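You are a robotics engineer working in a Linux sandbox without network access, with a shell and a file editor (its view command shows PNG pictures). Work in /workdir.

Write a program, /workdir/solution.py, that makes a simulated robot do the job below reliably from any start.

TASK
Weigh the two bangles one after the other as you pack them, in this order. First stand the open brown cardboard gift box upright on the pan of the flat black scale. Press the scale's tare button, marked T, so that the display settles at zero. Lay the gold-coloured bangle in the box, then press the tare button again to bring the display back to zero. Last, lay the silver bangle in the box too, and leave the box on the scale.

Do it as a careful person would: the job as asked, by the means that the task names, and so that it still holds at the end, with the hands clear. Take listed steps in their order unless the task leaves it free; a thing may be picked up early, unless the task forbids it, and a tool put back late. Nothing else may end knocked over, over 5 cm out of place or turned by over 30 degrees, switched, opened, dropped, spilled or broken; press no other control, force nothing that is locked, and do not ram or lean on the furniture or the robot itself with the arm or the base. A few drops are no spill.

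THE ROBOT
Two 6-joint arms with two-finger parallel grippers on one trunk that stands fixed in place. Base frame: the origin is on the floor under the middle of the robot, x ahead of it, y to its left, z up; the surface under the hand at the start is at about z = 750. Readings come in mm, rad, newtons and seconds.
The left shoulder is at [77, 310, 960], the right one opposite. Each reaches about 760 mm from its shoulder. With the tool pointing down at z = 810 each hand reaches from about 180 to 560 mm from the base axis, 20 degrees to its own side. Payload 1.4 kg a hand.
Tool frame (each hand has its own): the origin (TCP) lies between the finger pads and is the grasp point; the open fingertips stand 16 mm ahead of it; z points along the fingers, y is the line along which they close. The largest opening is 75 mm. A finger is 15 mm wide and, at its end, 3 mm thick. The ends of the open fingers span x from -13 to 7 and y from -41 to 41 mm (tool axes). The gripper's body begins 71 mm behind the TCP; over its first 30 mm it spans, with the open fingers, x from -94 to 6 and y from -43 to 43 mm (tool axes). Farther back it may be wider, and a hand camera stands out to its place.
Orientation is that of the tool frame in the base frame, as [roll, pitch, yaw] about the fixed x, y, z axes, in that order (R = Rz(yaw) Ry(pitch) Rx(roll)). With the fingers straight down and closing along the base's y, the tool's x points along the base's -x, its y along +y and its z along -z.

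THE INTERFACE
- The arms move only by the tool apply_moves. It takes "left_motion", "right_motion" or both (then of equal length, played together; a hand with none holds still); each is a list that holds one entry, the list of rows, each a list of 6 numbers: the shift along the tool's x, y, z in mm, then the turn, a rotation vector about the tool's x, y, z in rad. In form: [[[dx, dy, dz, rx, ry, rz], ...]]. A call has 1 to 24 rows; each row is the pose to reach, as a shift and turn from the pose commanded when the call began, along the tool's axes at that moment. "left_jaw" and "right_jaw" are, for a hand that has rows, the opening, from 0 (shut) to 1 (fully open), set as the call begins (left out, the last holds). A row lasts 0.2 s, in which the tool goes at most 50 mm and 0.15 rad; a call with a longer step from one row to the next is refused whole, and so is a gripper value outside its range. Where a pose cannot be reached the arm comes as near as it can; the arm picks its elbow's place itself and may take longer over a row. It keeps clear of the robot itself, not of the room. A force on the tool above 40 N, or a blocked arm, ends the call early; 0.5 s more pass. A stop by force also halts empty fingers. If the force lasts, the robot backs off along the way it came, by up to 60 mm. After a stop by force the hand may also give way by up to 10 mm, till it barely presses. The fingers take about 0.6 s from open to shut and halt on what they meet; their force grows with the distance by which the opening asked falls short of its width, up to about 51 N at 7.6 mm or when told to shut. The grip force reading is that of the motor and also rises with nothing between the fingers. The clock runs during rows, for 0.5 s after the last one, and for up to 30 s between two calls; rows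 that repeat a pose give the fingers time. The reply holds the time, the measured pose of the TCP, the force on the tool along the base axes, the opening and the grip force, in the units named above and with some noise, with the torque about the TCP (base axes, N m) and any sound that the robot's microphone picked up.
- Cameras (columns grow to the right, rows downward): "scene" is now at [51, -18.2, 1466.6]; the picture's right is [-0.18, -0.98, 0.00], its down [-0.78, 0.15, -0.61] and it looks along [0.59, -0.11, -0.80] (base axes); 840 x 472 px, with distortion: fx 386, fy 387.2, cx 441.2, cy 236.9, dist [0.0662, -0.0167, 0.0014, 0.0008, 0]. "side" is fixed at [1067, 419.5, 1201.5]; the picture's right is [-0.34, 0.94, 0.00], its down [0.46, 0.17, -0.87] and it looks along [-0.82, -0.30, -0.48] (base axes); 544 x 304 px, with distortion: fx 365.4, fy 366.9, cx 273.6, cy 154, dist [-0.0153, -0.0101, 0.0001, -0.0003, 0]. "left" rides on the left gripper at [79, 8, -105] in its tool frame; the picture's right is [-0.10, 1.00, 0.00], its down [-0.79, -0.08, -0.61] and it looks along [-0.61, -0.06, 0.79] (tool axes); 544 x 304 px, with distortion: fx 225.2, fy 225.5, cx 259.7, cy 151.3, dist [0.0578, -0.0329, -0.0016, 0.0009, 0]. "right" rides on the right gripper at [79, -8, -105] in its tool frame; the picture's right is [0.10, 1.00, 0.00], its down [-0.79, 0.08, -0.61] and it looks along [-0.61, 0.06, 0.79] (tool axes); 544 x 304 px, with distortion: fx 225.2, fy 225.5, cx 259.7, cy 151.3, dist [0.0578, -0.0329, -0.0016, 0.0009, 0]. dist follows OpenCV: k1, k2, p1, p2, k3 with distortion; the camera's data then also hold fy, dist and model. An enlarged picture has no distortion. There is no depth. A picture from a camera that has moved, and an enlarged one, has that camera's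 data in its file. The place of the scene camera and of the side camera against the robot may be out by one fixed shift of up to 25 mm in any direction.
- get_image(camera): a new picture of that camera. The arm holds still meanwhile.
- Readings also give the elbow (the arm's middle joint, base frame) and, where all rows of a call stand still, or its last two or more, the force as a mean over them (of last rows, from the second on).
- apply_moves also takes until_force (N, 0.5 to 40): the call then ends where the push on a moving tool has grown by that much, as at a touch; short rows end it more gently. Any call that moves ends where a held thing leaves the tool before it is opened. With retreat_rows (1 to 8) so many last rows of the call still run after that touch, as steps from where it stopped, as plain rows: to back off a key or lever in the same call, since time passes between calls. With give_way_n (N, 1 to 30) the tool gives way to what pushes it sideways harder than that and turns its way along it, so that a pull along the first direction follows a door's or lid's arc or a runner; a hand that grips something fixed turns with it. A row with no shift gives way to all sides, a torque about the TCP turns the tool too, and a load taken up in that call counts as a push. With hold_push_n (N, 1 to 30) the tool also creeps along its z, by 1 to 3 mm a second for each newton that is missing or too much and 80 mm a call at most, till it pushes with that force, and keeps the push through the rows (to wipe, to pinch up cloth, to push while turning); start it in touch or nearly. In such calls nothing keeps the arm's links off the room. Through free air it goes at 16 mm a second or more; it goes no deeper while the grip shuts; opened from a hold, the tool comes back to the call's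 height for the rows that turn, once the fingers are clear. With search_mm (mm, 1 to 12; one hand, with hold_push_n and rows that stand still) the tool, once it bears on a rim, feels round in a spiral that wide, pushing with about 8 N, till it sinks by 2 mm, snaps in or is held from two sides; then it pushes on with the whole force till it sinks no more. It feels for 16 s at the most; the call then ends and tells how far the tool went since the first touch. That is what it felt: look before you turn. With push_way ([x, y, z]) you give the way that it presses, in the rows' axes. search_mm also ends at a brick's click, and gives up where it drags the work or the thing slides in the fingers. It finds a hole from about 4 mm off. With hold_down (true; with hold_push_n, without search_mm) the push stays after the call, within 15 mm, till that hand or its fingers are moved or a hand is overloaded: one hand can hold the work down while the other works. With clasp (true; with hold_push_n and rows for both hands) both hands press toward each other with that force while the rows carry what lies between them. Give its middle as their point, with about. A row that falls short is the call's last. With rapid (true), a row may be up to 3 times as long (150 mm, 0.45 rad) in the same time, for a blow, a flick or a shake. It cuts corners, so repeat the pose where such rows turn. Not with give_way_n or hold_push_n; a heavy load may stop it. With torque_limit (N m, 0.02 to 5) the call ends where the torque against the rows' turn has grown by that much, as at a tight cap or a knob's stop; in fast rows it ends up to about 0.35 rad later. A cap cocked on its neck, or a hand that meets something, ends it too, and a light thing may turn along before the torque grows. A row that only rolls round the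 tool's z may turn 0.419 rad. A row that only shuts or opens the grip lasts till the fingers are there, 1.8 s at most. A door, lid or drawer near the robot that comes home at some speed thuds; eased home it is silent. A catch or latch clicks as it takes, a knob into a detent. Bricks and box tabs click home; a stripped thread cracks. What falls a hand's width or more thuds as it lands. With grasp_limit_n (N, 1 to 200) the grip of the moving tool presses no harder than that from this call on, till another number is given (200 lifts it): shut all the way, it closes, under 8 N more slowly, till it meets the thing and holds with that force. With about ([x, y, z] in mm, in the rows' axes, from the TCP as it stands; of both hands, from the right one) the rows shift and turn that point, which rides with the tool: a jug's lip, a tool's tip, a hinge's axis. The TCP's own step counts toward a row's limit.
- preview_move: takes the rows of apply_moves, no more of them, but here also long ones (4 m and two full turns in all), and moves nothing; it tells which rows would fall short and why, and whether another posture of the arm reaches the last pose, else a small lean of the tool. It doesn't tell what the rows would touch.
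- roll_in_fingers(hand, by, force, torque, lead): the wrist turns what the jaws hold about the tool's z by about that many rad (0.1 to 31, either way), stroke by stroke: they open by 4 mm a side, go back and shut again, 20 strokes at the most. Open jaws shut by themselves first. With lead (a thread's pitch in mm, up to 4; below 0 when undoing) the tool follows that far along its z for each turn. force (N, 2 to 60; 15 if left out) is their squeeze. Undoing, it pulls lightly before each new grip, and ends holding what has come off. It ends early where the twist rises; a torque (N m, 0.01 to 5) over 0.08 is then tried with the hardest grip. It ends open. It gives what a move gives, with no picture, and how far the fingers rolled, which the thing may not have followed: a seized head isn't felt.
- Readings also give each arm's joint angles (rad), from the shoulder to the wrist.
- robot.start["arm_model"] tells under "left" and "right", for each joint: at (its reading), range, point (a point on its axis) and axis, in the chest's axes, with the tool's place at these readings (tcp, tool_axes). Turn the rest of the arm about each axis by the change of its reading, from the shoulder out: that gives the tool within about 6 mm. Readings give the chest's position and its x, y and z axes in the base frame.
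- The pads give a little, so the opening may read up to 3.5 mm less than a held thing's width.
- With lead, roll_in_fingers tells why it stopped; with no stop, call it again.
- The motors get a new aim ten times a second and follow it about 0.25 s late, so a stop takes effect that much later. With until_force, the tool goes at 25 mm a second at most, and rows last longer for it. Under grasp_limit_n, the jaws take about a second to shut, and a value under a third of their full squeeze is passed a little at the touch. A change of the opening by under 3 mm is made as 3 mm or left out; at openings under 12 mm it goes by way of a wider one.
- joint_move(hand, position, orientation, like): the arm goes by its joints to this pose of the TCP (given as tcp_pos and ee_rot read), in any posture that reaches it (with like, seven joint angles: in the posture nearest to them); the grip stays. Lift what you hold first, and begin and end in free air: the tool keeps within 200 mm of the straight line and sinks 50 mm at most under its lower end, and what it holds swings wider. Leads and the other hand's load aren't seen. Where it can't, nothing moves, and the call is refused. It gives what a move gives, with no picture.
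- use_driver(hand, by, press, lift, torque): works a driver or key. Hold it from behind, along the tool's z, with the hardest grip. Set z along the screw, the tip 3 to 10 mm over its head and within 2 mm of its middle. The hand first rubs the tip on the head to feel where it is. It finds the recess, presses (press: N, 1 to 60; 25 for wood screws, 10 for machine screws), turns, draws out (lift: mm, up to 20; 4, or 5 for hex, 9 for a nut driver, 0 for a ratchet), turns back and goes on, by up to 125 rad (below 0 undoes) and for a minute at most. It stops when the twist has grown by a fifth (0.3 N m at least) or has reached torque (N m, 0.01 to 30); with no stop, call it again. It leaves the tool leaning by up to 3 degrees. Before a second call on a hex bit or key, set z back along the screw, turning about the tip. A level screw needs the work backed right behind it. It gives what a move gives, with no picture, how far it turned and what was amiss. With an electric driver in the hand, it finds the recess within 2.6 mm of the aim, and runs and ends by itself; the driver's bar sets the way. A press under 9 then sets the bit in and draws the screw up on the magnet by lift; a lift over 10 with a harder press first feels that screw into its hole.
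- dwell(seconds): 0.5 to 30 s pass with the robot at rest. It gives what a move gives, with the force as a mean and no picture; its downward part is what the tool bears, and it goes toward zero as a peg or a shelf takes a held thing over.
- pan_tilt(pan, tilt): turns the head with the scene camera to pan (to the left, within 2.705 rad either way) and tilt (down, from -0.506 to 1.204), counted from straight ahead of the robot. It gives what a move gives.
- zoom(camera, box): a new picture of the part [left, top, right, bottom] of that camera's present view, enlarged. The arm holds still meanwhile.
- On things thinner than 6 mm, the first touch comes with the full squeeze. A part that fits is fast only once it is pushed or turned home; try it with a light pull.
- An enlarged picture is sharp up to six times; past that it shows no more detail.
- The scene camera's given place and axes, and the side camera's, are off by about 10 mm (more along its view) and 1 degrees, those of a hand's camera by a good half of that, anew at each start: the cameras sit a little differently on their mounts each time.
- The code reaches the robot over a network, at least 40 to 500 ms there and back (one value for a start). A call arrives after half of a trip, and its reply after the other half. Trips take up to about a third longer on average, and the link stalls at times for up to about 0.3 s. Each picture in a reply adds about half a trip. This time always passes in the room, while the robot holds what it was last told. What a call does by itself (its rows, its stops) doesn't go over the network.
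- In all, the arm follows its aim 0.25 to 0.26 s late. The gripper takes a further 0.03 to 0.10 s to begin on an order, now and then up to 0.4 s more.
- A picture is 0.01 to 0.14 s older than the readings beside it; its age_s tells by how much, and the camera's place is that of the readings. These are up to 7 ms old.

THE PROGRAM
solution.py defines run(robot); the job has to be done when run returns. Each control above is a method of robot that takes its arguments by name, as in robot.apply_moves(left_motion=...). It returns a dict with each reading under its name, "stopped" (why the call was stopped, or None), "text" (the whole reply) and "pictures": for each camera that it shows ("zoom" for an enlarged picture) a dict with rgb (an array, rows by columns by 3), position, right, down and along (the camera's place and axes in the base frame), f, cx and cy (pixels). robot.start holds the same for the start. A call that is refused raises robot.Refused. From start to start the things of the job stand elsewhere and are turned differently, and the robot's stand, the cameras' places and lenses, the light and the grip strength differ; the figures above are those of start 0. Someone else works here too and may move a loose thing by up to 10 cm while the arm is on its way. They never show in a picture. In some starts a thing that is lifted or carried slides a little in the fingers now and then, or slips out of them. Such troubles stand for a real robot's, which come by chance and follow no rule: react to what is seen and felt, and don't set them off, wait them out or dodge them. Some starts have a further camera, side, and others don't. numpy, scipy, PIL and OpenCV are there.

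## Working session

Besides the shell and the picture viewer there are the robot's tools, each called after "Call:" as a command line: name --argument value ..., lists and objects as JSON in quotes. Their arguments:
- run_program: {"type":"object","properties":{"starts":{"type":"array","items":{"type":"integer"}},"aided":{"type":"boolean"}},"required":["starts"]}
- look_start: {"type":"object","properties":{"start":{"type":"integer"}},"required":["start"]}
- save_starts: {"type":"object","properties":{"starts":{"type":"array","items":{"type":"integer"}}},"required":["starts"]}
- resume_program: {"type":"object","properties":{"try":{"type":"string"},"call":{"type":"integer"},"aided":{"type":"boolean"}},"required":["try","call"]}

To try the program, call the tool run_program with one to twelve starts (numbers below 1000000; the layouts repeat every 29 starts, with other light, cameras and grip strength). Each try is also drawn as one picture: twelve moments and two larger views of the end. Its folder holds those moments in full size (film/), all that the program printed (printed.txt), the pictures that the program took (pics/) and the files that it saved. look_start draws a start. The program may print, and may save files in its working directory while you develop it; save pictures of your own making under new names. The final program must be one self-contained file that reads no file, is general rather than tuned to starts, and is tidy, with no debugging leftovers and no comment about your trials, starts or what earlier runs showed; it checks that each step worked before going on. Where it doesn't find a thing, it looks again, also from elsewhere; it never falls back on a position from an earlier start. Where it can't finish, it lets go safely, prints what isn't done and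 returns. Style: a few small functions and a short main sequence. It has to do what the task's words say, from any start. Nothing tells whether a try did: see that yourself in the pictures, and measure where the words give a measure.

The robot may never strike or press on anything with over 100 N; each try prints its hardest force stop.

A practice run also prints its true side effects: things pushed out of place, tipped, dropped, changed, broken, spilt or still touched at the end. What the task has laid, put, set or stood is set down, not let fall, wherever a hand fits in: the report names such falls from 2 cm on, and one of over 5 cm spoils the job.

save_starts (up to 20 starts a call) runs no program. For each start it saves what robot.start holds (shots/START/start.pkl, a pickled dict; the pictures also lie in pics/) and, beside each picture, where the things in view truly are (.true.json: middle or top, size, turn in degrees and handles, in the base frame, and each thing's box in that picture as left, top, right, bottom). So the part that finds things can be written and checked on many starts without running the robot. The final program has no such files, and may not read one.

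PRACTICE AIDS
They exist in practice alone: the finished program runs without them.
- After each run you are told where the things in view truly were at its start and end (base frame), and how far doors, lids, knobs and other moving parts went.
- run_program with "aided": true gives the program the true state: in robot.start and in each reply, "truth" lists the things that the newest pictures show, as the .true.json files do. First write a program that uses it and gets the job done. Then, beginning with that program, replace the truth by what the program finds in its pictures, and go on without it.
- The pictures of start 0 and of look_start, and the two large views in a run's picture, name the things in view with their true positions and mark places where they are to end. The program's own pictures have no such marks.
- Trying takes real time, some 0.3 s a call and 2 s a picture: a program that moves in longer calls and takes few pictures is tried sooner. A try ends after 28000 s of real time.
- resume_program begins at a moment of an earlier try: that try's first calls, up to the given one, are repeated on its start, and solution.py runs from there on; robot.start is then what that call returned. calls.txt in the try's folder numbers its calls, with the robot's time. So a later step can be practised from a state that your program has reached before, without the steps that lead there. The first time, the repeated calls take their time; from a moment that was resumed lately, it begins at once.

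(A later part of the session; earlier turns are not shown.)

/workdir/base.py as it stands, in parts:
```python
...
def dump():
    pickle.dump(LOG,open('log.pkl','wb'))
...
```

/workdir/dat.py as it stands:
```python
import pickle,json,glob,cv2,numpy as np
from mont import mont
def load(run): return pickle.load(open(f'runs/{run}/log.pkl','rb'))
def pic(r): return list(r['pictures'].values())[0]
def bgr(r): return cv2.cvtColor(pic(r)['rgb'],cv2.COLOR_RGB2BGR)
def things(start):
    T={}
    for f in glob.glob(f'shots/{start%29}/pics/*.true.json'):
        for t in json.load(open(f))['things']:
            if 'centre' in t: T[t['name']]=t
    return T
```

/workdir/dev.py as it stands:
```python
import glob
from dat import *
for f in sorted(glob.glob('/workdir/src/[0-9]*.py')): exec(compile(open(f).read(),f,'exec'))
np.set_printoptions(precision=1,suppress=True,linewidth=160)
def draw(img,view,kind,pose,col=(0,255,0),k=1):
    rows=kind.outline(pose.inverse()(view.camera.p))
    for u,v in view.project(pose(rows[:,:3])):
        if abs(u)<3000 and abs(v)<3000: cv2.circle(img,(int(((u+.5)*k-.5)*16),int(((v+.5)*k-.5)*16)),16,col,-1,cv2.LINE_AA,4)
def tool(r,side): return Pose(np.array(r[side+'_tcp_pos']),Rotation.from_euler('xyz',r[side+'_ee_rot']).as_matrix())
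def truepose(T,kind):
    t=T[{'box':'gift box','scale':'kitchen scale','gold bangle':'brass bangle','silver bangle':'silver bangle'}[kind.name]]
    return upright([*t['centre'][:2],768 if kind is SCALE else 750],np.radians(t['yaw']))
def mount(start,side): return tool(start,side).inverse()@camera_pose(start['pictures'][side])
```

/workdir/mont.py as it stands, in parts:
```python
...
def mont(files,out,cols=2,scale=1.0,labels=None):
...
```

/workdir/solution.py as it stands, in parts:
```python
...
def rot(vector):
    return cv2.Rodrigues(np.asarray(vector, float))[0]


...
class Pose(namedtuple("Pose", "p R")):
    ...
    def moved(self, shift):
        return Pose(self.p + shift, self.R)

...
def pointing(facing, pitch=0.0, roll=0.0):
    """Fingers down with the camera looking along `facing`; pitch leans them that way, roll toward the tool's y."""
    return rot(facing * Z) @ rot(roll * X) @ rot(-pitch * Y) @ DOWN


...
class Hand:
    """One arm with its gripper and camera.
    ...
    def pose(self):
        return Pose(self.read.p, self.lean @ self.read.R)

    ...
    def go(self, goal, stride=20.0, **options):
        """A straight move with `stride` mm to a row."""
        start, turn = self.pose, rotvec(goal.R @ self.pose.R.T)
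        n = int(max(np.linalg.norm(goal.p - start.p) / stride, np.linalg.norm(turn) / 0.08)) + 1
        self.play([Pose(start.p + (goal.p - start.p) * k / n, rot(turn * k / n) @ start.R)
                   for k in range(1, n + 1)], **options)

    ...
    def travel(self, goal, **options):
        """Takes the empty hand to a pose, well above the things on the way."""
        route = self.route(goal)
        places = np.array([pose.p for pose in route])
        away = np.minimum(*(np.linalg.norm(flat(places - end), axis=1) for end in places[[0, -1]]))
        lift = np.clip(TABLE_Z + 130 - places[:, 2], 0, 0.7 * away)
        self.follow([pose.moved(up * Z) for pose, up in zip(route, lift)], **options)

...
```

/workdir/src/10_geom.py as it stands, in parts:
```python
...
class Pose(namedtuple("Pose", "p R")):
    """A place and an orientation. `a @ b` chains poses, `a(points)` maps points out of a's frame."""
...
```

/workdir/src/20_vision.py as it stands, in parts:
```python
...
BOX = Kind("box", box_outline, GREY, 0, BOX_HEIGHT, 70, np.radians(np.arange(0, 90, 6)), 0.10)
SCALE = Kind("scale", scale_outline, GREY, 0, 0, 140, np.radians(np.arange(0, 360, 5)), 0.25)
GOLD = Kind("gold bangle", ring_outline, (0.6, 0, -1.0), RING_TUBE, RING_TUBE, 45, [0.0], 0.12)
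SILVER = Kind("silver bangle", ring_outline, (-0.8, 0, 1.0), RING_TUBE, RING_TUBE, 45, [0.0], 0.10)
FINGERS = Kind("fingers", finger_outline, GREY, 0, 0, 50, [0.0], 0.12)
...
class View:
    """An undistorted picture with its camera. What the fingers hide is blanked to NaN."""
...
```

Call:
run_program --starts '[11,0]'

```text
start 11: the program ran to its end; ended at 221 s after 155 calls; force stops 0; side effects: brass bangle is still touched; picture: runs/006_start11/film.png
truly, at the start (base frame, mm): gift box middle [561.0, 141.0, 764.0], turned -19.0 degrees; kitchen scale pan top [479.0, -55.0, 768.0], turned -135.0 degrees; kitchen scale tare button middle [367.0, -21.0, 769.0], slid to -0.0 (shut 0.0, open 2.0); brass bangle middle [257.0, -180.0, 752.0], turned 65.0 degrees; gift box top [561.0, 141.0, 751.0], turned -19.0 degrees; silver bangle middle [301.0, -318.0, 752.0], turned -50.0 degrees; pliers middle [524.0, -294.0, 758.0], turned -65.0 degrees; kitchen scale middle [467.0, -42.0, 759.0], turned -135.0 degrees; teaspoon middle [417.0, -417.0, 757.0], turned -50.0 degrees; ruler middle [509.0, -410.0, 751.0], turned -43.0 degrees
truly, at the end (base frame, mm): gift box middle [538.0, 20.0, 780.0], turned -31.0 degrees; kitchen scale pan top [479.0, -55.0, 768.0], turned -135.0 degrees; kitchen scale tare button middle [367.0, -21.0, 769.0], slid to -0.0 (shut 0.0, open 2.0); brass bangle middle [487.0, -55.0, 776.0], turned -73.0 degrees; gift box top [535.0, 17.0, 767.0], turned -31.0 degrees; silver bangle middle [301.0, -318.0, 752.0], turned -50.0 degrees; kitchen scale middle [467.0, -42.0, 759.0], turned -135.0 degrees; pliers middle [524.0, -294.0, 758.0], turned -65.0 degrees; ruler middle [509.0, -410.0, 751.0], turned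 -43.0 degrees; teaspoon middle [417.0, -417.0, 757.0], turned -50.0 degrees; bead organiser lid middle [773.0, -302.0, 777.0], turned to -0.0 degrees (shut 0.0, open 110.0); bead organiser box middle [773.0, -303.0, 764.0], turned -134.0 degrees; rose pendant middle [880.0, 61.0, 769.0], turned -135.0 degrees
truly, parts that move: kitchen scale tare button slides from 0 (shut) to 2 (open) mm: -0 at the start, -0 to 0.2 on the way, -0 at the end; bead organiser lid turns from 0 (shut) to 110 (open) degrees: -0 at the start, -0 to -0 on the way, -0 at the end
-69.6 804.3] err[ -2.5  -1.8 -12. ] ang[-0.7  0.9  0. ] f[-4.5 -3.3 -0.8] w5.8  
[147] r n1 to[465.5 -71.4 805.9] err[-0.7  0.3 -0.8] ang[-0.1  0.2  0.1] f[ 1.   0.4 -3.3] w5.8  
[148] r n1 to[463.4 -70.3 804.3] err[3.9 0.3 4.5] ang[ 0.1 -0.6 -0.2] f[ 6.2  5.4 -1.5] w5.8  
[149] r n1 to[463.4 -70.3 804.3] err[-1.1  0.  -0.5] ang[ 0.2  0.1 -0.1] f[-0.2 -0.7 -2.5] w5.8  
   [150] refine gold bangle m0.79 s0.68 p[484.6 -46.8 785. ] d[ 0.  -0.5  1.9] yaw137 tilt1.2 cpu0.0
   [151] find box m0.46 s1.00 p[525.9  97.2 718.5] d[ 40.2 143.6 -25.5] yaw60 tilt5.0 cpu0.6
[152] r n5 to[467.5 -68.2 764.9] err[ 2.3  1.5 21.6] ang[ 0.9 -1.4 -0.1] f[-4.5 -3.8  4.4] w5.8  
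[153] r n1 to[467.5 -68.2 781.5] err[2.4 1.8 4.6] ang[-0.1 -0.7 -0. ] f[-6.8 -4.7  5.7] w5.8  
[154] r n1 to[469.9 -66.4 802.9] err[ -3.6  -3.8 -15.4] ang[-0.7  1.1 -0. ] f[-2.7 -1.8  0.2] w5.8  
[155] r n1 to[466.3 -70.2 802.9] err[ -1.9  -2.  -10.6] ang[-0.7  1.  -0.1] f[-4.1 -3.2 -0.6] w5.8  
Traceback (most recent call last):
  File "solution.py", line 905, in run
    try: _run(_Robot(robot))
         ~~~~^^^^^^^^^^^^^^^
  File "solution.py", line 847, in run
    transfer(hands, GOLD, gold, lambda ring, hold: ring_picks(ring, hold, others), BOX, box, ring_settings)
    ~~~~~~~~^^^^^^^^^^^^^^^^^^^^^^^^^^^^^^^^^^^^^^^^^^^^^^^^^^^^^^^^^^^^^^^^^^^^^^^^^^^^^^^^^^^^^^^^^^^^^^^
  File "solution.py", line 890, in inner
    return fn(*a, **k)
  File "solution.py", line 815, in transfer
    base = put(hand, kind, grasp, base_kind, base, settings)
  File "solution.py", line 890, in inner
    return fn(*a, **k)
  File "solution.py", line 800, in put
    raise Trouble(f"the {kind.name} can't be set down")
<run_path>.Trouble: the gold bangle can't be set down
Traceback (most recent call last):
  File "solution.py", line 905, in run
    try: _run(_Robot(robot))
         ~~~~^^^^^^^^^^^^^^^
  File "solution.py", line 847, in run
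    transfer(hands, GOLD, gold, lambda ring, hold: ring_picks(ring, hold, others), BOX, box, ring_settings)
    ~~~~~~~~^^^^^^^^^^^^^^^^^^^^^^^^^^^^^^^^^^^^^^^^^^^^^^^^^^^^^^^^^^^^^^^^^^^^^^^^^^^^^^^^^^^^^^^^^^^^^^^
  File "solution.py", line 890, in inner
    return fn(*a, **k)
  File "solution.py", line 815, in transfer
    base = put(hand, kind, grasp, base_kind, base, settings)
  File "solution.py", line 890, in inner
    return fn(*a, **k)
  File "solution.py", line 800, in put
    raise Trouble(f"the {kind.name} can't be set down")
<run_path>.Trouble: the gold bangle can't be set down

start 0: the program ran to its end; ended at 28 s after 20 calls; force stops 0; side effects: none; picture: runs/006_start0/film.png
truly, at the start (base frame, mm): gift box middle [696.0, 194.0, 764.0], turned -31.0 degrees; kitchen scale pan top [550.0, -55.0, 768.0], turned -135.0 degrees; kitchen scale tare button middle [438.0, -21.0, 769.0], slid to -0.0 (shut 0.0, open 2.0); brass bangle middle [393.0, -107.0, 752.0], turned -142.0 degrees; gift box top [696.0, 194.0, 751.0], turned -31.0 degrees; silver bangle middle [400.0, -262.0, 752.0], turned -135.0 degrees; pliers middle [595.0, -294.0, 758.0], turned -65.0 degrees; teaspoon middle [488.0, -417.0, 757.0], turned -50.0 degrees; kitchen scale middle [537.0, -42.0, 759.0], turned -135.0 degrees; ruler middle [580.0, -410.0, 751.0], turned -43.0 degrees
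truly, at the end (base frame, mm): gift box middle [696.0, 194.0, 764.0], turned -31.0 degrees; kitchen scale pan top [550.0, -55.0, 768.0], turned -135.0 degrees; kitchen scale tare button middle [438.0, -21.0, 769.0], slid to -0.0 (shut 0.0, open 2.0); brass bangle middle [393.0, -107.0, 752.0], turned -142.0 degrees; gift box top [696.0, 194.0, 751.0], turned -31.0 degrees; silver bangle middle [400.0, -262.0, 752.0], turned -135.0 degrees; kitchen scale middle [537.0, -42.0, 759.0], turned -135.0 degrees; rose pendant middle [951.0, 61.0, 769.0], turned -135.0 degrees; teaspoon middle [488.0, -417.0, 757.0], turned -50.0 degrees
truly, parts that move: kitchen scale tare button slides from 0 (shut) to 2 (open) mm: -0 at the start, -0 to -0 on the way, -0 at the end; bead organiser lid turns from 0 (shut) to 110 (open) degrees: -0 at the start, -0 to -0 on the way, -0 at the end
 0.1] yaw-136 tilt0.3 cpu0.0
-- transfer box
[17] l n31 to[476.1 -80.6 854.2] err[ 1.5 -1.4  5.6] ang[-0.5 -0.7 -0.2] f[0.9 0.  2.4] w75.1  
   [18] find scale m0.81 s0.39 p[536.2 -32.3 762.3] d[-3.   5.7 -5.8] yaw-135 tilt1.3 cpu0.6
-- take box Hold(side=1, pitch=np.float64(0.6981317007977318))
[19] l n12 to[624.2 189.3 840.6] err[-1.2  2.7  0.1] ang[1.1 0.2 0.6] f[-1.4 -0.4  1.7] w23.5  
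   [20] find box m0.98 s1.00 p[695.7 195.7 741.4] d[ -4.    0.6 -13.6] yaw60 tilt1.0 cpu0.2
Traceback (most recent call last):
  File "solution.py", line 905, in run
    try: _run(_Robot(robot))
         ~~~~^^^^^^^^^^^^^^^
  File "solution.py", line 842, in run
    transfer(hands, BOX, box, box_picks, SCALE, scale, lambda scale, grasp: box_settings(scale, grasp, packer))
    ~~~~~~~~^^^^^^^^^^^^^^^^^^^^^^^^^^^^^^^^^^^^^^^^^^^^^^^^^^^^^^^^^^^^^^^^^^^^^^^^^^^^^^^^^^^^^^^^^^^^^^^^^^^
  File "solution.py", line 890, in inner
    return fn(*a, **k)
  File "solution.py", line 813, in transfer
    grasp = take(hand, kind, place, hold, lambda place: picks(place, hold))
  File "solution.py", line 890, in inner
    return fn(*a, **k)
  File "solution.py", line 755, in take
    aim = line_up(hand, kind, place, picks, 35 if kind is BOX else 20, PINCH_OPENING)
  File "solution.py", line 732, in line_up
    aim = choose(hand, aims(place))
  File "solution.py", line 647, in choose
    raise Trouble(f"it is out of the {hand.side} arm's reach")
<run_path>.Trouble: it is out of the left arm's reach
Traceback (most recent call last):
  File "solution.py", line 905, in run
    try: _run(_Robot(robot))
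         ~~~~^^^^^^^^^^^^^^^
  File "solution.py", line 842, in run
    transfer(hands, BOX, box, box_picks, SCALE, scale, lambda scale, grasp: box_settings(scale, grasp, packer))
    ~~~~~~~~^^^^^^^^^^^^^^^^^^^^^^^^^^^^^^^^^^^^^^^^^^^^^^^^^^^^^^^^^^^^^^^^^^^^^^^^^^^^^^^^^^^^^^^^^^^^^^^^^^^
  File "solution.py", line 890, in inner
    return fn(*a, **k)
  File "solution.py", line 813, in transfer
    grasp = take(hand, kind, place, hold, lambda place: picks(place, hold))
  File "solution.py", line 890, in inner
    return fn(*a, **k)
  File "solution.py", line 755, in take
    aim = line_up(hand, kind, place, picks, 35 if kind is BOX else 20, PINCH_OPENING)
  File "solution.py", line 732, in line_up
    aim = choose(hand, aims(place))
  File "solution.py", line 647, in choose
    raise Trouble(f"it is out of the {hand.side} arm's reach")
<run_path>.Trouble: it is out of the left arm's reach
```

```bash
cd /workdir && cut -c1-190 runs/006_start11/printed.txt | head -150; cat > sh.py <<'E'
import sys
from dev import *
KINDS={k.name:k for k in (BOX,SCALE,GOLD,SILVER,FINGERS)}
def views(run):
    V,L=pickle.load(open(f'runs/{run}/log.pkl','rb')); return V,L
def mk(v):
    pic=dict(v['pic']); pic['rgb']=cv2.imdecode(v['png'],1); view=View(pic,Pose(*v['camera']))
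    view.logs[cv2.imdecode(v['mask'],0)>0]=np.nan; view.rgb=pic['rgb']; return view
def render(v,plain=False):
    view=mk(v); im=view.rgb[...,::-1].copy()
    if not plain:
        m=np.isnan(view.logs[...,0]).astype(np.uint8); e=cv2.morphologyEx(m,cv2.MORPH_GRADIENT,np.ones((2,2)))>0; im[e]=(255,80,0)
        for n,p,ma,se in v['fits'][:3]: draw(im,view,KINDS[n],Pose(*p),(0,255,0) if ma>.65 else (0,0,255))
    return cv2.resize(im,(544,304),interpolation=cv2.INTER_AREA)
if __name__=='__main__':
    run=sys.argv[1]; V,L=views(run); plain='plain' in sys.argv
    calls=[int(a) for a in sys.argv[2:] if a.isdigit()]
    S=[v for v in V if not calls or v['call'] in calls]
    mont([render(v,plain) for v in S],'v/s.png',cols=3,labels=[f"{v['call']} "+' '.join(f'{f[2]:.2f}' for f in v['fits'][:2]) for v in S])
E
```

```text
[1] l n16 to[ 143.4  514.5 1000. ] err[ 1.8  1.2 -1.4] ang[-0.   0.2 -0.8] f[3.  3.4 1.9] w75.1  
   [2] refine fingers m1.00 s1.00 p[-2.  -3.4  9.4] d[-2.  -3.4  9.4] yaw1 tilt0.3 cpu0.0
   [2] refine fingers m1.00 s1.00 p[-2.  -3.4  9.2] d[-9.3 -4.1 18.7] yaw1 tilt0.3 cpu0.0
[3] r n16 to[ 143.4 -514.3 1000. ] err[ 0.8 -2.7 -1.4] ang[-0.1  0.2 -0.1] f[ 2.4 -2.5  1.8] w75.1  
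   [4] refine fingers m1.00 s1.00 p[-1.2 -1.2  3.1] d[-1.2 -1.2  3.1] yaw-0 tilt0.4 cpu0.0
   [4] refine fingers m1.00 s1.00 p[-1.2 -1.2  3. ] d[-8.5 -0.5 12.5] yaw-0 tilt0.4 cpu0.0
   [6] refine scale m0.71 s1.00 p[456.6 -36.9 776.7] d[  6.7   0.4 -11.6] yaw-135 tilt0.8 cpu0.0
   [6] refine scale m0.34 s1.00 p[487.2 -63.6 770.5] d[ 1.2 -0.6  2.5] yaw45 tilt0.7 cpu0.0
   [7] find scale m0.98 s1.00 p[453.7 -36.2 782. ] d[-2.9  0.7  5.4] yaw-135 tilt0.7 cpu0.0
   [9] refine box m0.91 s1.00 p[552.  151.9 758.2] d[  8.8   2.7 -11.2] yaw71 tilt0.4 cpu0.0
   [9] refine box m0.27 s1.00 p[1051.4 -424.1  728.1] d[ 5.6  0.3 -1.2] yaw23 tilt4.1 cpu0.0
   [10] find box m0.94 s1.00 p[555.5 152.6 754.6] d[ 3.5  0.7 -3.6] yaw71 tilt0.6 cpu0.0
   [11] refine gold bangle m0.96 s1.00 p[ 253.6 -169.4  745.2] d[ 1.6 -1.4 -4.8] yaw-0 tilt1.7 cpu0.0
   [12] find gold bangle m0.97 s1.00 p[ 253.4 -170.3  744.7] d[-0.2 -0.9 -0.5] yaw-0 tilt1.6 cpu0.0
   [13] refine silver bangle m0.94 s1.00 p[ 298.7 -306.   747.4] d[ 0.7 -2.  -2.6] yaw-0 tilt1.5 cpu0.0
   [13] refine silver bangle m0.27 s0.22 p[ 78.3 521.9 749.6] d[-1.7 -2.1 -0.4] yaw0 tilt0.0 cpu0.0
   [14] find silver bangle m1.00 s1.00 p[ 298.5 -307.3  747.1] d[-0.2 -1.3 -0.2] yaw-0 tilt0.8 cpu0.0
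   [15] find scale m0.97 s1.00 p[462.2 -30.3 768.7] d[1.4 0.9 0.7] yaw-135 tilt0.0 cpu0.0
-- transfer box
[17] l n26 to[433.7 -25.6 872.7] err[-1.8  0.9 -1. ] ang[ 0.3  0.2 -0.4] f[-3.1  1.7 -0.1] w75.1  
   [18] find scale m0.85 s0.89 p[467.6 -58.2 773.6] d[  5.5 -28.    4.9] yaw-135 tilt4.2 cpu0.6
-- take box Hold(side=-1, pitch=np.float64(0.0))
[19] l n8 to[513.2 166.9 858.4] err[ 1.4  0.8 -4.7] ang[0.9 0.6 0.2] f[ 5.8 -0.9  0.8] w23.8  
   [20] find box m0.91 s0.96 p[564.8 142.1 752.7] d[  9.2 -10.5  -1.9] yaw72 tilt2.5 cpu0.6
[21] l n3 to[520.8 153.1 811.6] err[ 3.3  0.6 11.4] ang[-0.7 -1.1 -0.1] f[ 0.5 -0.7  1.4] w23.8  
[22] l n1 to[520.8 153.1 811.6] err[-2.2  1.4 -2.8] ang[-0.3  0.3 -0.1] f[-9.8  3.1  1.1] w23.8  
[23] l n1 to[520.8 153.1 811.6] err[-1.1 -1.  -2. ] ang[0.4 0.1 0.3] f[-3.8  1.1  0.1] w23.8  
   [24] find box m0.78 s0.88 p[561.5 135.7 751.9] d[-1.  -2.6 -0.7] yaw71 tilt0.1 cpu0.6
[25] l n5 to[519.9 150.6 776. ] err[ 4.3 -0.5  5.4] ang[ 0.  -0.6  0.2] f[0.5 0.6 2.3] w23.8  
[26] l n1 to[519.9 150.6 776. ] err[ 0.3  0.5 -1.5] ang[ 0.1 -0.   0.2] f[-2.3  0.8  1.2] w23.8  
[27] l n6 to[520.2 151.1 774.5] err[-1.7  0.3 -3.1] ang[ 0.   0.1 -0.1] f[ 0.8 -0.3  1.2] w0.7 {'grasp_limit_n': 20} 
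[28] l n2 to[518.5 151.4 799.4] err[ -8.    0.5 -16. ] ang[ 0.5  2.1 -0.1] f[ 1.3  1.5 -4.5] w0.7  
[29] l n1 to[510.5 151.9 799.4] err[ 1.2 -0.4  3. ] ang[-0.1 -0.4  0. ] f[-1.1  1.7 -3.3] w0.7  
   [30] refine box m0.91 s0.66 p[552.4 135.9 781.7] d[-0.2 -0.8  4.7] yaw71 tilt2.1 cpu0.0
-- put box
[31] l n13 to[437.2 -45.9 805.8] err[ 3.4 -1.1  9.9] ang[-0.2 -1.2 -0.4] f[-3.2  4.1  0.4] w0.7  
[32] l n1 to[437.2 -45.9 805.8] err[0.8 0.  3.7] ang[-0.2 -0.6 -0.4] f[ 1.  -1.4  1.4] w0.7  
[33] l n1 to[437.2 -45.9 805.8] err[-0.9  0.8 -2. ] ang[0.  0.3 0.2] f[-9.1  7.3  1. ] w0.7  
[34] l n1 to[437.2 -45.9 805.8] err[-1.1 -0.1  0. ] ang[0.1 0.2 0.2] f[-5.7  4.6  0.5] w0.7  
   [35] refine box m0.84 s0.69 p[468.3 -69.2 793.4] d[-8.  -5.   6.9] yaw69 tilt4.2 cpu0.0
   [36] find scale m0.82 s0.71 p[463.4 -54.7 772.7] d[-1.2 -3.   2.1] yaw-135 tilt0.9 cpu0.6
[37] l n2 to[444.2 -43.1 798.4] err[-3.2 -2.9 -4.6] ang[ 0.6  0.8 -0. ] f[ 9.7 -8.2 -0.9] w0.7  
[38] l n1 to[444.2 -43.1 798.4] err[ 0.7  1.4 -4. ] ang[0.  0.1 0.1] f[ 5.2 -5.1 -1.3] w0.7  
[39] l n1 to[444.2 -43.1 798.4] err[ 1.4  1.1 -0.9] ang[-0.2 -0.1  0.2] f[ 5.  -3.3 -4.3] w0.7  
   [40] refine box m0.86 s0.69 p[477.4 -66.7 788.6] d[-0.3  0.   0.5] yaw67 tilt0.5 cpu0.0
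   [41] find scale m0.77 s0.71 p[466.7 -52.4 774.4] d[3.2 2.8 1.5] yaw-134 tilt0.2 cpu0.6
[42] l n2 to[447.6 -40.2 782.8] err[ 0.2 -3.3 10.8] ang[-0.2 -0.3 -0.2] f[ 5.  -4.4  2.9] w0.7  
[43] l n1 to[447.6 -40.2 788.6] err[ 0.3 -2.8  4.8] ang[-0.6 -0.3 -0.3] f[ 6.7 -6.1  3.6] w0.7  
[44] l n1 to[447.9 -43.  797.4] err[-0.4  0.6 -3.5] ang[-0.4 -0.1 -0.1] f[ 1.2 -2.   2.4] w0.7  
[45] l n4 to[447.5 -42.4 793.9] err[ 1.3  1.2 -0.7] ang[-0.  -0.1  0.1] f[ 1.5 -1.7  0.6] w12.6  
[46] l n6 to[445.7 -37.8 838. ] err[ -4.2   2.5 -15. ] ang[1.  1.3 0. ] f[-0.4  0.6 -2.1] w12.6  
[47] l n2 to[439.9 -33.3 857.9] err[-0.7 -0.1 -0.4] ang[-0.  -0.1  0. ] f[-0.7  0.6 -3.3] w12.6  
[50] l n27 to[ 143.4  514.5 1000. ] err[1.3 0.3 0.1] ang[-0.3 -0.3 -0.1] f[2.3 3.9 1.1] w74.5  
zero by head False
-- tare
[52] r n24 to[363.7  -9.9 867.7] err[0.6 3.2 7.9] ang[ 0.9 -0.5  0.2] f[-2.5 -3.3  0.6] w0.0  
   [53] find scale m0.89 s0.82 p[462.7 -32.6 772.3] d[ 0.5 -2.4  3.6] yaw-134 tilt0.9 cpu0.6
[54] r n4 to[364.9 -12.1 811.9] err[-0.   1.   1.7] ang[-0.2 -0.3 -0. ] f[-3.2 -2.1  2.4] w0.0  
   [55] find scale m0.91 s0.70 p[465.  -33.8 770.3] d[ 1.4 -2.4 -2.6] yaw-134 tilt1.7 cpu0.0
[56] r n1 to[366.1 -16.3 809.7] err[-1.7 -0.8 -4. ] ang[-0.9  0.4  0. ] f[0.8 1.5 2.1] w0.0  
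[57] r n1 to[366.1 -16.3 809.7] err[-1.7 -0.4 -4.4] ang[-0.4  0.5 -0.1] f[ 0.9  1.2 -1.7] w0.0  
[58] r n1 to[366.1 -16.3 809.7] err[-0.1 -1.  -4.3] ang[-0.1  0.1 -0.2] f[ 2.1  1.4 -1. ] w0.0  
[59] r n1 to[366.1 -16.3 809.7] err[ 0.3 -0.4 -0. ] ang[ 0.2 -0.2  0.1] f[ 0.5  0.9 -1.7] w0.0  
   [60] find scale m0.89 s0.74 p[464.9 -35.2 771.3] d[-0.  -0.2  0.6] yaw-134 tilt0.3 cpu0.6
[61] r n3 to[365.9 -16.6 789.9] err[ 3.9  2.6 12.1] ang[ 0.9 -0.9  0.1] f[-0.9  1.3  2.1] w0.0  
[62] r n4 to[369.8 -14.  802. ] err[ -0.1   0.1 -12.9] ang[-0.   0.1  0.1] f[0.3 0.9 3.7] w0.0 {'hold_push_n': 6} 
[63] r n3 to[369.7 -13.9 839.9] err[ -4.5  -2.6 -12.5] ang[-0.9  1.   0.1] f[ 0.6  0.3 -3.5] w0.0  
[64] r n1 to[365.2 -16.5 839.9] err[-0.3 -0.9 -0.2] ang[-0.1  0.2  0. ] f[ 0.2 -1.6 -2.3] w0.0  
   [67] find scale m0.92 s0.80 p[463.8 -34.9 770.4] d[-1.   0.3 -0.4] yaw-134 tilt0.4 cpu0.0
zero by hand False
[68] r n1 to[364.9 -17.4 850. ] err[ 0.2 -0.9  0.2] ang[-0.   0.  -0.1] f[-3.9 -1.3 -2.4] w0.0  
[69] r n24 to[ 143.4 -514.3 1000. ] err[ 2.   1.2 -0.8] ang[ 0.7 -0.5 -0. ] f[ 2.9 -4.5  1.9] w74.8  
zero by head False
   [71] find box m0.88 s1.00 p[479.8 -39.5 770.4] d[4.9 3.6 1.7] yaw66 tilt0.6 cpu0.6
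-- transfer gold bangle
[73] r n47 to[459.6 -61.5 867.6] err[ 0.3 -1.6 -0.2] ang[-0.1  0.  -0.3] f[-7.8 -6.3 -0.5] w74.8  
   [74] find box m0.90 s0.97 p[487.  -44.4 744.6] d[  7.2  -4.9 -25.8] yaw67 tilt1.1 cpu0.6
-- take gold bangle Hold(side=-1, pitch=0)
[77] r n50 to[ 286.  -168.4  840.9] err[-0.3 -0.4  0.1] ang[-0.1 -0.2 -0.2] f[ 3.5  2.6 -0.2] w23.8  
   [78] find gold bangle m0.99 s0.92 p[ 255.2 -180.1  748.3] d[ 1.8 -9.8  3.6] yaw-0 tilt1.1 cpu0.0
[79] r n4 to[ 289.6 -174.5  783.7] err[1.3 2.5 3.9] ang[ 1.  -0.5 -0.7] f[-2.9 -0.2  1.6] w23.8  
[80] r n1 to[ 289.6 -174.5  783.7] err[-1.6 -1.5 -1. ] ang[ 0.   0.3 -0.1] f[-1.8  1.   0.6] w23.8  
   [81] find gold bangle m1.00 s0.83 p[ 254.6 -178.8  748. ] d[-2.2  0.4  0.3] yaw-0 tilt0.1 cpu0.0
[82] r n3 to[ 287.3 -174.   764. ] err[ 3.6 -0.6  3.1] ang[-0.  -0.2  0.1] f[-1.4 -0.2  4.2] w23.8  
[83] r n1 to[ 287.3 -174.   762.1] err[ 3.4 -0.2  4.7] ang[ 0.  -0.5  0.2] f[ 1.9 -1.2 10.2] w23.8  
[84] r n6 to[ 290.7 -174.2  766.8] err[ 1.8  0.6 -0.2] ang[ 0.2 -0.6 -0.3] f[-0.2 -2.6  9.1] w5.8 {'grasp_limit_n': 20} 
[85] r n2 to[ 292.5 -173.6  794.6] err[-10.5  -3.5 -12.1] ang[-0.7  2.1  0.1] f[ 0.6  0.8 -3.7] w5.8  
[86] r n1 to[ 282.  -177.1  794.6] err[1.5 0.9 0.1] ang[ 0.  -0.2  0. ] f[-0.3 -1.  -2.6] w5.8  
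   [87] refine gold bangle m1.00 s0.70 p[ 250.8 -182.2  778.2] d[ 0.3 -1.2 -1.1] yaw-80 tilt1.6 cpu0.0
-- put gold bangle
[88] r n17 to[517.  -36.6 801. ] err[ 3.9 -0.6  9.1] ang[ 0.1 -0.9 -0.3] f[-12.3  -7.4  -0.5] w5.8  
[89] r n1 to[517.  -36.6 801. ] err[ 0.5  0.4 -0.6] ang[-0.3  0.  -0.1] f[-12.5  -6.3   0.2] w5.8  
   [90] refine gold bangle m0.94 s0.70 p[486.7 -44.9 784.5] d[0.5 1.3 1.5] yaw-73 tilt1.8 cpu0.0
   [91] find box m0.52 s0.62 p[479.9 -67.4 769.8] d[ -5.8 -20.9  25.8] yaw48 tilt1.8 cpu0.6
[92] r n12 to[500.4 -27.  791.5] err[-1.5  1.1 -0.1] ang[ 0.3  0.2 -0. ] f[-8.3 -5.   1.2] w5.8  
[93] r n1 to[507.5 -23.3 799.8] err[-0.2  0.9 -1.8] ang[0.1 0.2 0. ] f[-5.2 -3.1  0.5] w5.8  
[94] r n1 to[507.5 -23.3 799.8] err[-2.2 -0.8 -6.5] ang[-0.5  0.7  0.1] f[ 0.8  0.  -1.3] w5.8  
[95] r n1 to[507.5 -23.3 799.8] err[-1.2 -1.  -2.6] ang[-0.2  0.2  0.1] f[ 9.3  5.2 -2.7] w5.8  
   [96] refine gold bangle m0.98 s0.70 p[485.  -49.1 779. ] d[ 0.6 -1.5 -2.1] yaw-43 tilt2.8 cpu0.0
   [97] find box m0.60 s0.75 p[475.7 -74.4 769.7] d[-10.  -28.   25.6] yaw48 tilt2.5 cpu0.6
[98] r n1 to[505.  -25.1 803.4] err[-0.3  0.6 -0.7] ang[-0.  0. -0.] f[ 9.6  4.9 -2.3] w5.8  
[100] r n44 to[454.7 -34.2 800.5] err[-1.9  0.2  2.3] ang[-0.3  0.2 -0.1] f[-1.5 -1.6 -1.9] w5.8  
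[101] r n1 to[454.7 -34.2 800.5] err[-0.   0.9  1.9] ang[ 0.  -0.1  0. ] f[-3.  -2.3 -1.4] w5.8  
[102] r n1 to[454.7 -34.2 800.5] err[3.2 0.8 2.4] ang[ 0.4 -0.5  0.3] f[9.9 7.6 0.1] w5.8  
[103] r n1 to[454.7 -34.2 800.5] err[-0.4  0.2 -2.1] ang[-0.  -0.2  0.4] f[ 8.8  5.8 -0.7] w5.8  
   [104] refine gold bangle m0.82 s0.70 p[486.1 -45.8 779.2] d[ 0.7  0.2 -2.4] yaw67 tilt1.7 cpu0.0
   [105] find box m0.52 s0.72 p[492.4 -30.  736.1] d[ 6.7 16.5 -8. ] yaw51 tilt5.2 cpu0.6
[106] r n5 to[458.  -35.6 765.1] err[-2.   1.6 20.9] ang[ 0.6 -0.3  0.2] f[-7.  -4.7  4.4] w5.8  
[107] r n1 to[458.  -35.6 781. ] err[-1.2  0.8  4.8] ang[ 0.1  0.1 -0.2] f[-6.2 -5.1  6. ] w5.8  
[108] r n1 to[453.2 -37.2 803.1] err[  3.3   2.6 -16.1] ang[ 0.2 -0.1  0. ] f[6.5 6.1 1.1] w5.8  
[109] r n1 to[453.2 -36.8 803.1] err[ -3.2  -3.3 -14.5] ang[-0.9  1.1 -0. ] f[ 8.5  6.5 -1.7] w5.8  
[110] r n1 to[446.7 -42.3 804.3] err[1.8 0.8 1.8] ang[ 0.3 -0.5  0. ] f[ 9.6  9.  -1.6] w5.8  
[111] r n1 to[454.3 -34.  803.1] err[ 4.7  1.  13.6] ang[ 0.8 -1.2  0.1] f[5.4 3.9 0.7] w5.8  
[112] r n1 to[454.3 -34.  803.1] err[-0.9 -1.4  0.2] ang[-0.2  0.1  0.2] f[2.6 0.5 1.2] w5.8  
   [113] refine gold bangle m0.83 s0.70 p[484.5 -47.8 785.1] d[-0.2 -0.   1.4] yaw67 tilt0.8 cpu0.0
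   [114] find box m0.56 s0.57 p[423.  29. 728.] d[-62.7  75.4 -16. ] yaw48 tilt1.3 cpu0.6
[115] r n6 to[458.3 -35.3 763.5] err[-5.8 -1.8 21.9] ang[-0.3  0.9 -0.2] f[-9.4 -6.8  8.3] w5.8  
[116] r n1 to[458.3 -35.3 780.4] err[-4.9 -2.7  4.9] ang[-0.9  0.9 -0.2] f[-4.8 -2.1  8.9] w5.8  
[117] r n1 to[450.  -40.3 801.5] err[  3.5   2.1 -15.4] ang[ 0.3 -0.5  0.1] f[6.2 5.6 7. ] w5.8  
[118] r n1 to[450.3 -40.3 801.5] err[  2.2   2.1 -14.7] ang[ 0.4 -0.5  0. ] f[-1.  -0.5  2.6] w5.8  
[119] r n1 to[449.4 -40.2 801.5] err[ -2.6  -3.1 -13.5] ang[-0.6  0.8 -0.1] f[ 8.8  6.5 -1.4] w5.8  
[120] r n1 to[444.  -45.2 801.5] err[2.5 2.7 3.8] ang[ 0.5 -0.8  0.1] f[10.4  7.6 -1.7] w5.8  
[121] r n1 to[454.6 -33.7 801.5] err[ 2.7 -0.1 12.5] ang[ 0.4 -0.9 -0.1] f[-9.3 -8.2 -0.2] w5.8  
[122] r n1 to[454.6 -33.7 801.5] err[ 0.5 -0.9  1.7] ang[ 0.1 -0.3  0. ] f[ 1.2 -0.7  1.7] w5.8  
   [123] refine gold bangle m0.88 s0.70 p[486.3 -47.3 786.5] d[-0.  -0.   1.1] yaw67 tilt1.8 cpu0.0
   [124] find box m0.50 s0.71 p[496.4 -29.3 734.1] d[10.7 17.1 -9.9] yaw54 tilt2.4 cpu0.6
[125] r n6 to[457.7 -34.7 763.1] err[-2.4  0.8 23. ] ang[-0.3  0.2  0.4] f[6.5 6.  9.1] w5.8  
[126] r n1 to[457.7 -34.7 781.1] err[-1.5 -0.9  4.3] ang[-0.3  0.2  0.2] f[ 1.3  2.6 11.2] w5.8  
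[127] r n1 to[452.9 -37.8 801.1] err[  3.1   1.9 -14.8] ang[ 0.4 -0.5  0. ] f[5.1 6.2 5.8] w5.8  
[128] r n1 to[452.9 -38.  801.1] err[  1.1   0.7 -13.8] ang[ 0.2 -0.2  0. ] f[-1.   0.2  2.1] w5.8  
[129] r n1 to[451.1 -39.2 801.1] err[ -4.3  -3.9 -13. ] ang[-1.2  1.4 -0.1] f[ 7.6  6.  -2.3] w5.8  
[130] r n1 to[444.1 -44.9 801.1] err[1.3 0.4 1.5] ang[ 0.  -0.1  0. ] f[ 0.  -0.6 -1.4] w5.8  
[131] r n1 to[454.  -33.2 801.1] err[ 2.2 -0.4 11.7] ang[ 0.7 -0.8  0. ] f[-11.6  -8.8   0.2] w5.8  
[132] r n1 to[454.  -33.2 801.1] err[-0.  -0.4 -2.7] ang[-0.2  0.3 -0.4] f[-2.2 -1.6  0. ] w5.8  
[133] r n1 to[454.  -33.2 801.1] err[-0.1 -0.4 -3.1] ang[-0.3  0.3 -0.2] f[-0.3 -0.5  0. ] w5.8  
[134] r n1 to[454.  -33.2 801.1] err[-1.9 -1.  -6. ] ang[-0.3  0.5 -0. ] f[10.4  7.5 -1. ] w5.8  
   [135] refine gold bangle m0.91 s0.68 p[483.7 -47.5 779.4] d[ 0.1  0.1 -0.3] yaw68 tilt4.2 cpu0.0
   [136] find box m0.49 s0.80 p[377.4 -15.4 726.1] d[-108.3   31.   -18. ] yaw47 tilt1.7 cpu0.6
[137] r n1 to[450.7 -35.1 801.9] err[ 0.3  0.6 -3.6] ang[-0.1  0.  -0. ] f[-0.3 -1.8 -2.4] w5.8  
[139] r n28 to[462.6 -70.2 801.7] err[1.4 2.  0.3] ang[ 0.2 -0.2  0.3] f[ 7.5  6.  -1.4] w5.8  
[140] r n1 to[462.6 -70.2 801.7] err[-0.5  0.5  0.3] ang[ 0.2 -0.   0.2] f[ 6.3  4.9 -1.9] w5.8  
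   [141] refine gold bangle m0.74 s0.68 p[484.2 -45.7 781.2] d[-0.9  0.1 -2.8] yaw137 tilt0.3 cpu0.0
   [142] find box m0.49 s0.69 p[470.2 -17.4 723.6] d[-15.5  29.  -20.5] yaw58 tilt1.8 cpu0.6
[143] r n5 to[467.5 -68.5 766.3] err[ 2.   0.5 20. ] ang[ 0.6 -0.8  0. ] f[-3.9  0.2  4.4] w5.8  
[144] r n1 to[467.5 -68.5 781.3] err[3.1 0.7 4.9] ang[ 0.2 -0.9  0.1] f[-5.4 -4.5  6.9] w5.8  
[145] r n1 to[470.6 -67.8 804.3] err[ -2.6  -1.8 -15.9] ang[-0.5  0.8 -0. ] f[-6.4 -3.7  1. ] w5.8  
[146] r n1 to[468.  -69.6 804.3] err[ -2.5  -1.8 -12. ] ang[-0.7  0.9  0. ] f[-4.5 -3.3 -0.8] w5.8  
[147] r n1 to[465.5 -71.4 805.9] err[-0.7  0.3 -0.8] ang[-0.1  0.2  0.1] f[ 1.   0.4 -3.3] w5.8  
[148] r n1 to[463.4 -70.3 804.3] err[3.9 0.3 4.5] ang[ 0.1 -0.6 -0.2] f[ 6.2  5.4 -1.5] w5.8  
[149] r n1 to[463.4 -70.3 804.3] err[-1.1  0.  -0.5] ang[ 0.2  0.1 -0.1] f[-0.2 -0.7 -2.5] w5.8  
```

View /workdir/runs/006_start11/film.png

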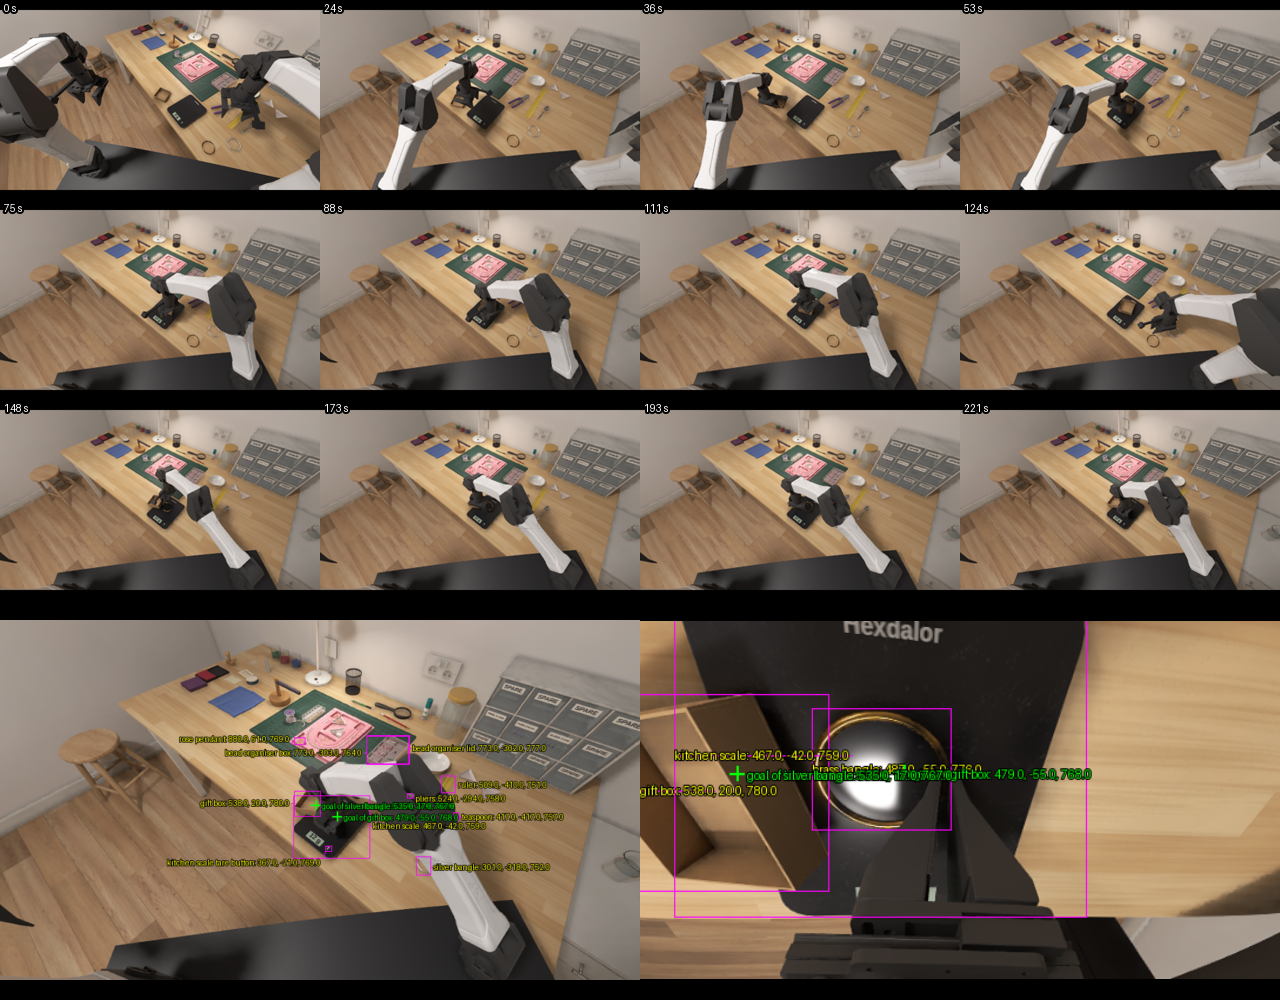

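```bash
cd /workdir && python3 sh.py 006_start11 18 20 24 30 35 36 48 51 60 66 71 74 81 87 91
```

```text
(no output)
```

View /workdir/v/s.png

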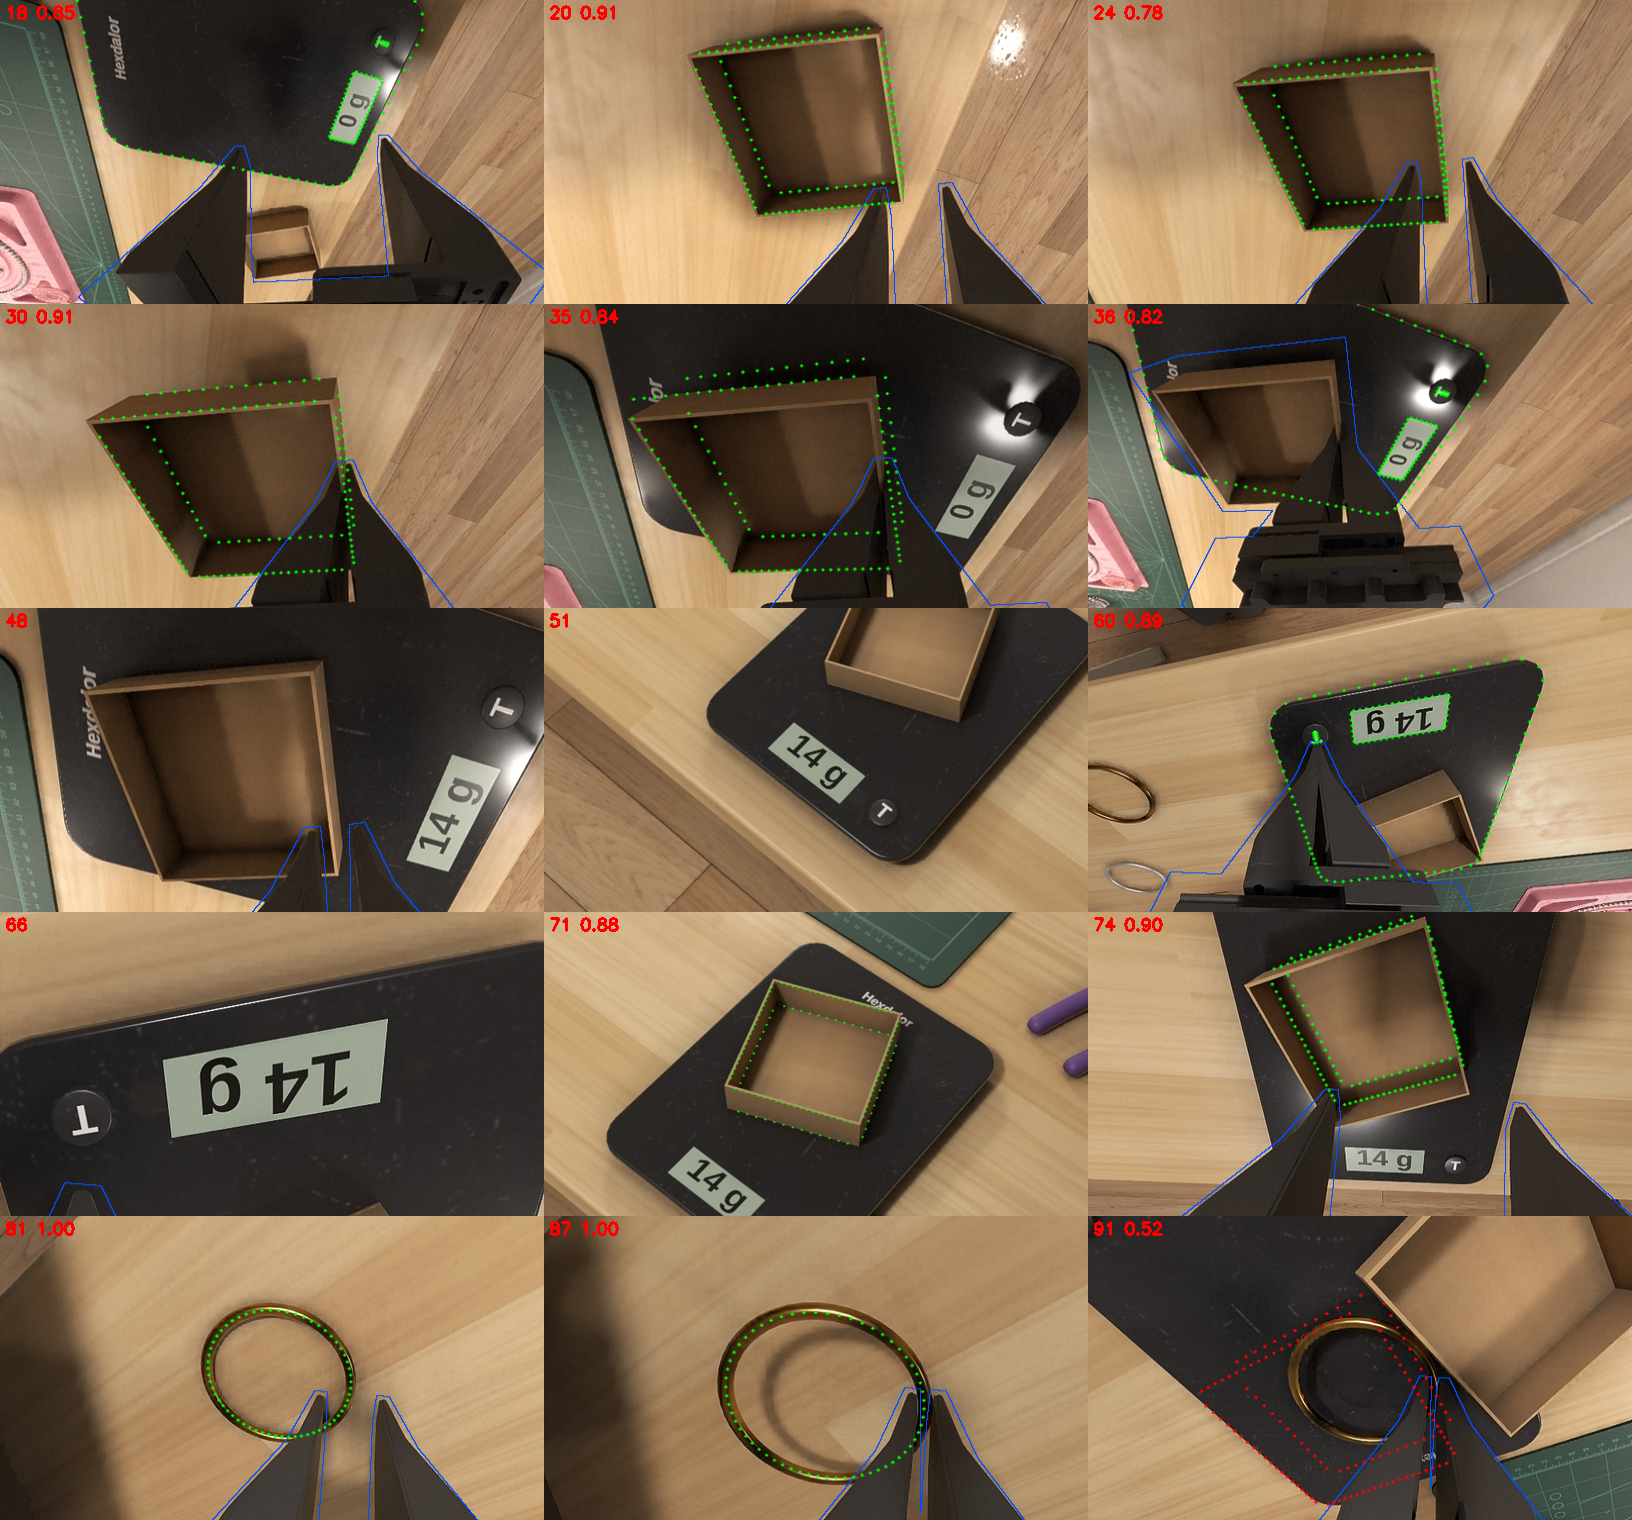

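```bash
cd /workdir && cat > e3.py <<'E'

import pickle
def run(robot):
    rng=np.random.default_rng(1); LOG=[]
    for side,r,bear in (("left",350,0.3),("left",540,0.0),("right",450,-0.3)):
        h=Hand(robot,side) if not LOG or side=="right" else h
        if not LOG or side=="right": cmd=h.read
        class R:
            def apply_moves(s,**k):
                nonlocal cmd
                rep=robot.apply_moves(**k); rows=np.array(k[side+"_motion"][0])
                cmd=cmd@Pose(rows[-1,:3],rot(rows[-1,3:]))
                LOG.append((side,r,tuple(cmd),rows,{a:b for a,b in rep.items() if a!="pictures"})); return rep
        h.robot=R()
        c=Pose(h.base+rot(bear*Z)@X*r+880*Z,pointing(bear+0.5,0.2))
        h.travel(c)
        for k in range(22):
            s=rng.choice([4,8,20])
            g=Pose(c.p+rng.uniform(-s,s,3),rot(rng.uniform(-s,s,3)/200)@c.R) if k%4 else h.pose.moved(Z*rng.choice([-20,20]))
            h.go(g,stride=rng.choice([8,20]))
    pickle.dump((LOG,{a:b for a,b in robot.start.items() if a!="pictures"}),open("log.pkl","wb"))
E
cat src/10* src/20* src/30* e3.py > solution.py
```

```text
(no output)
```

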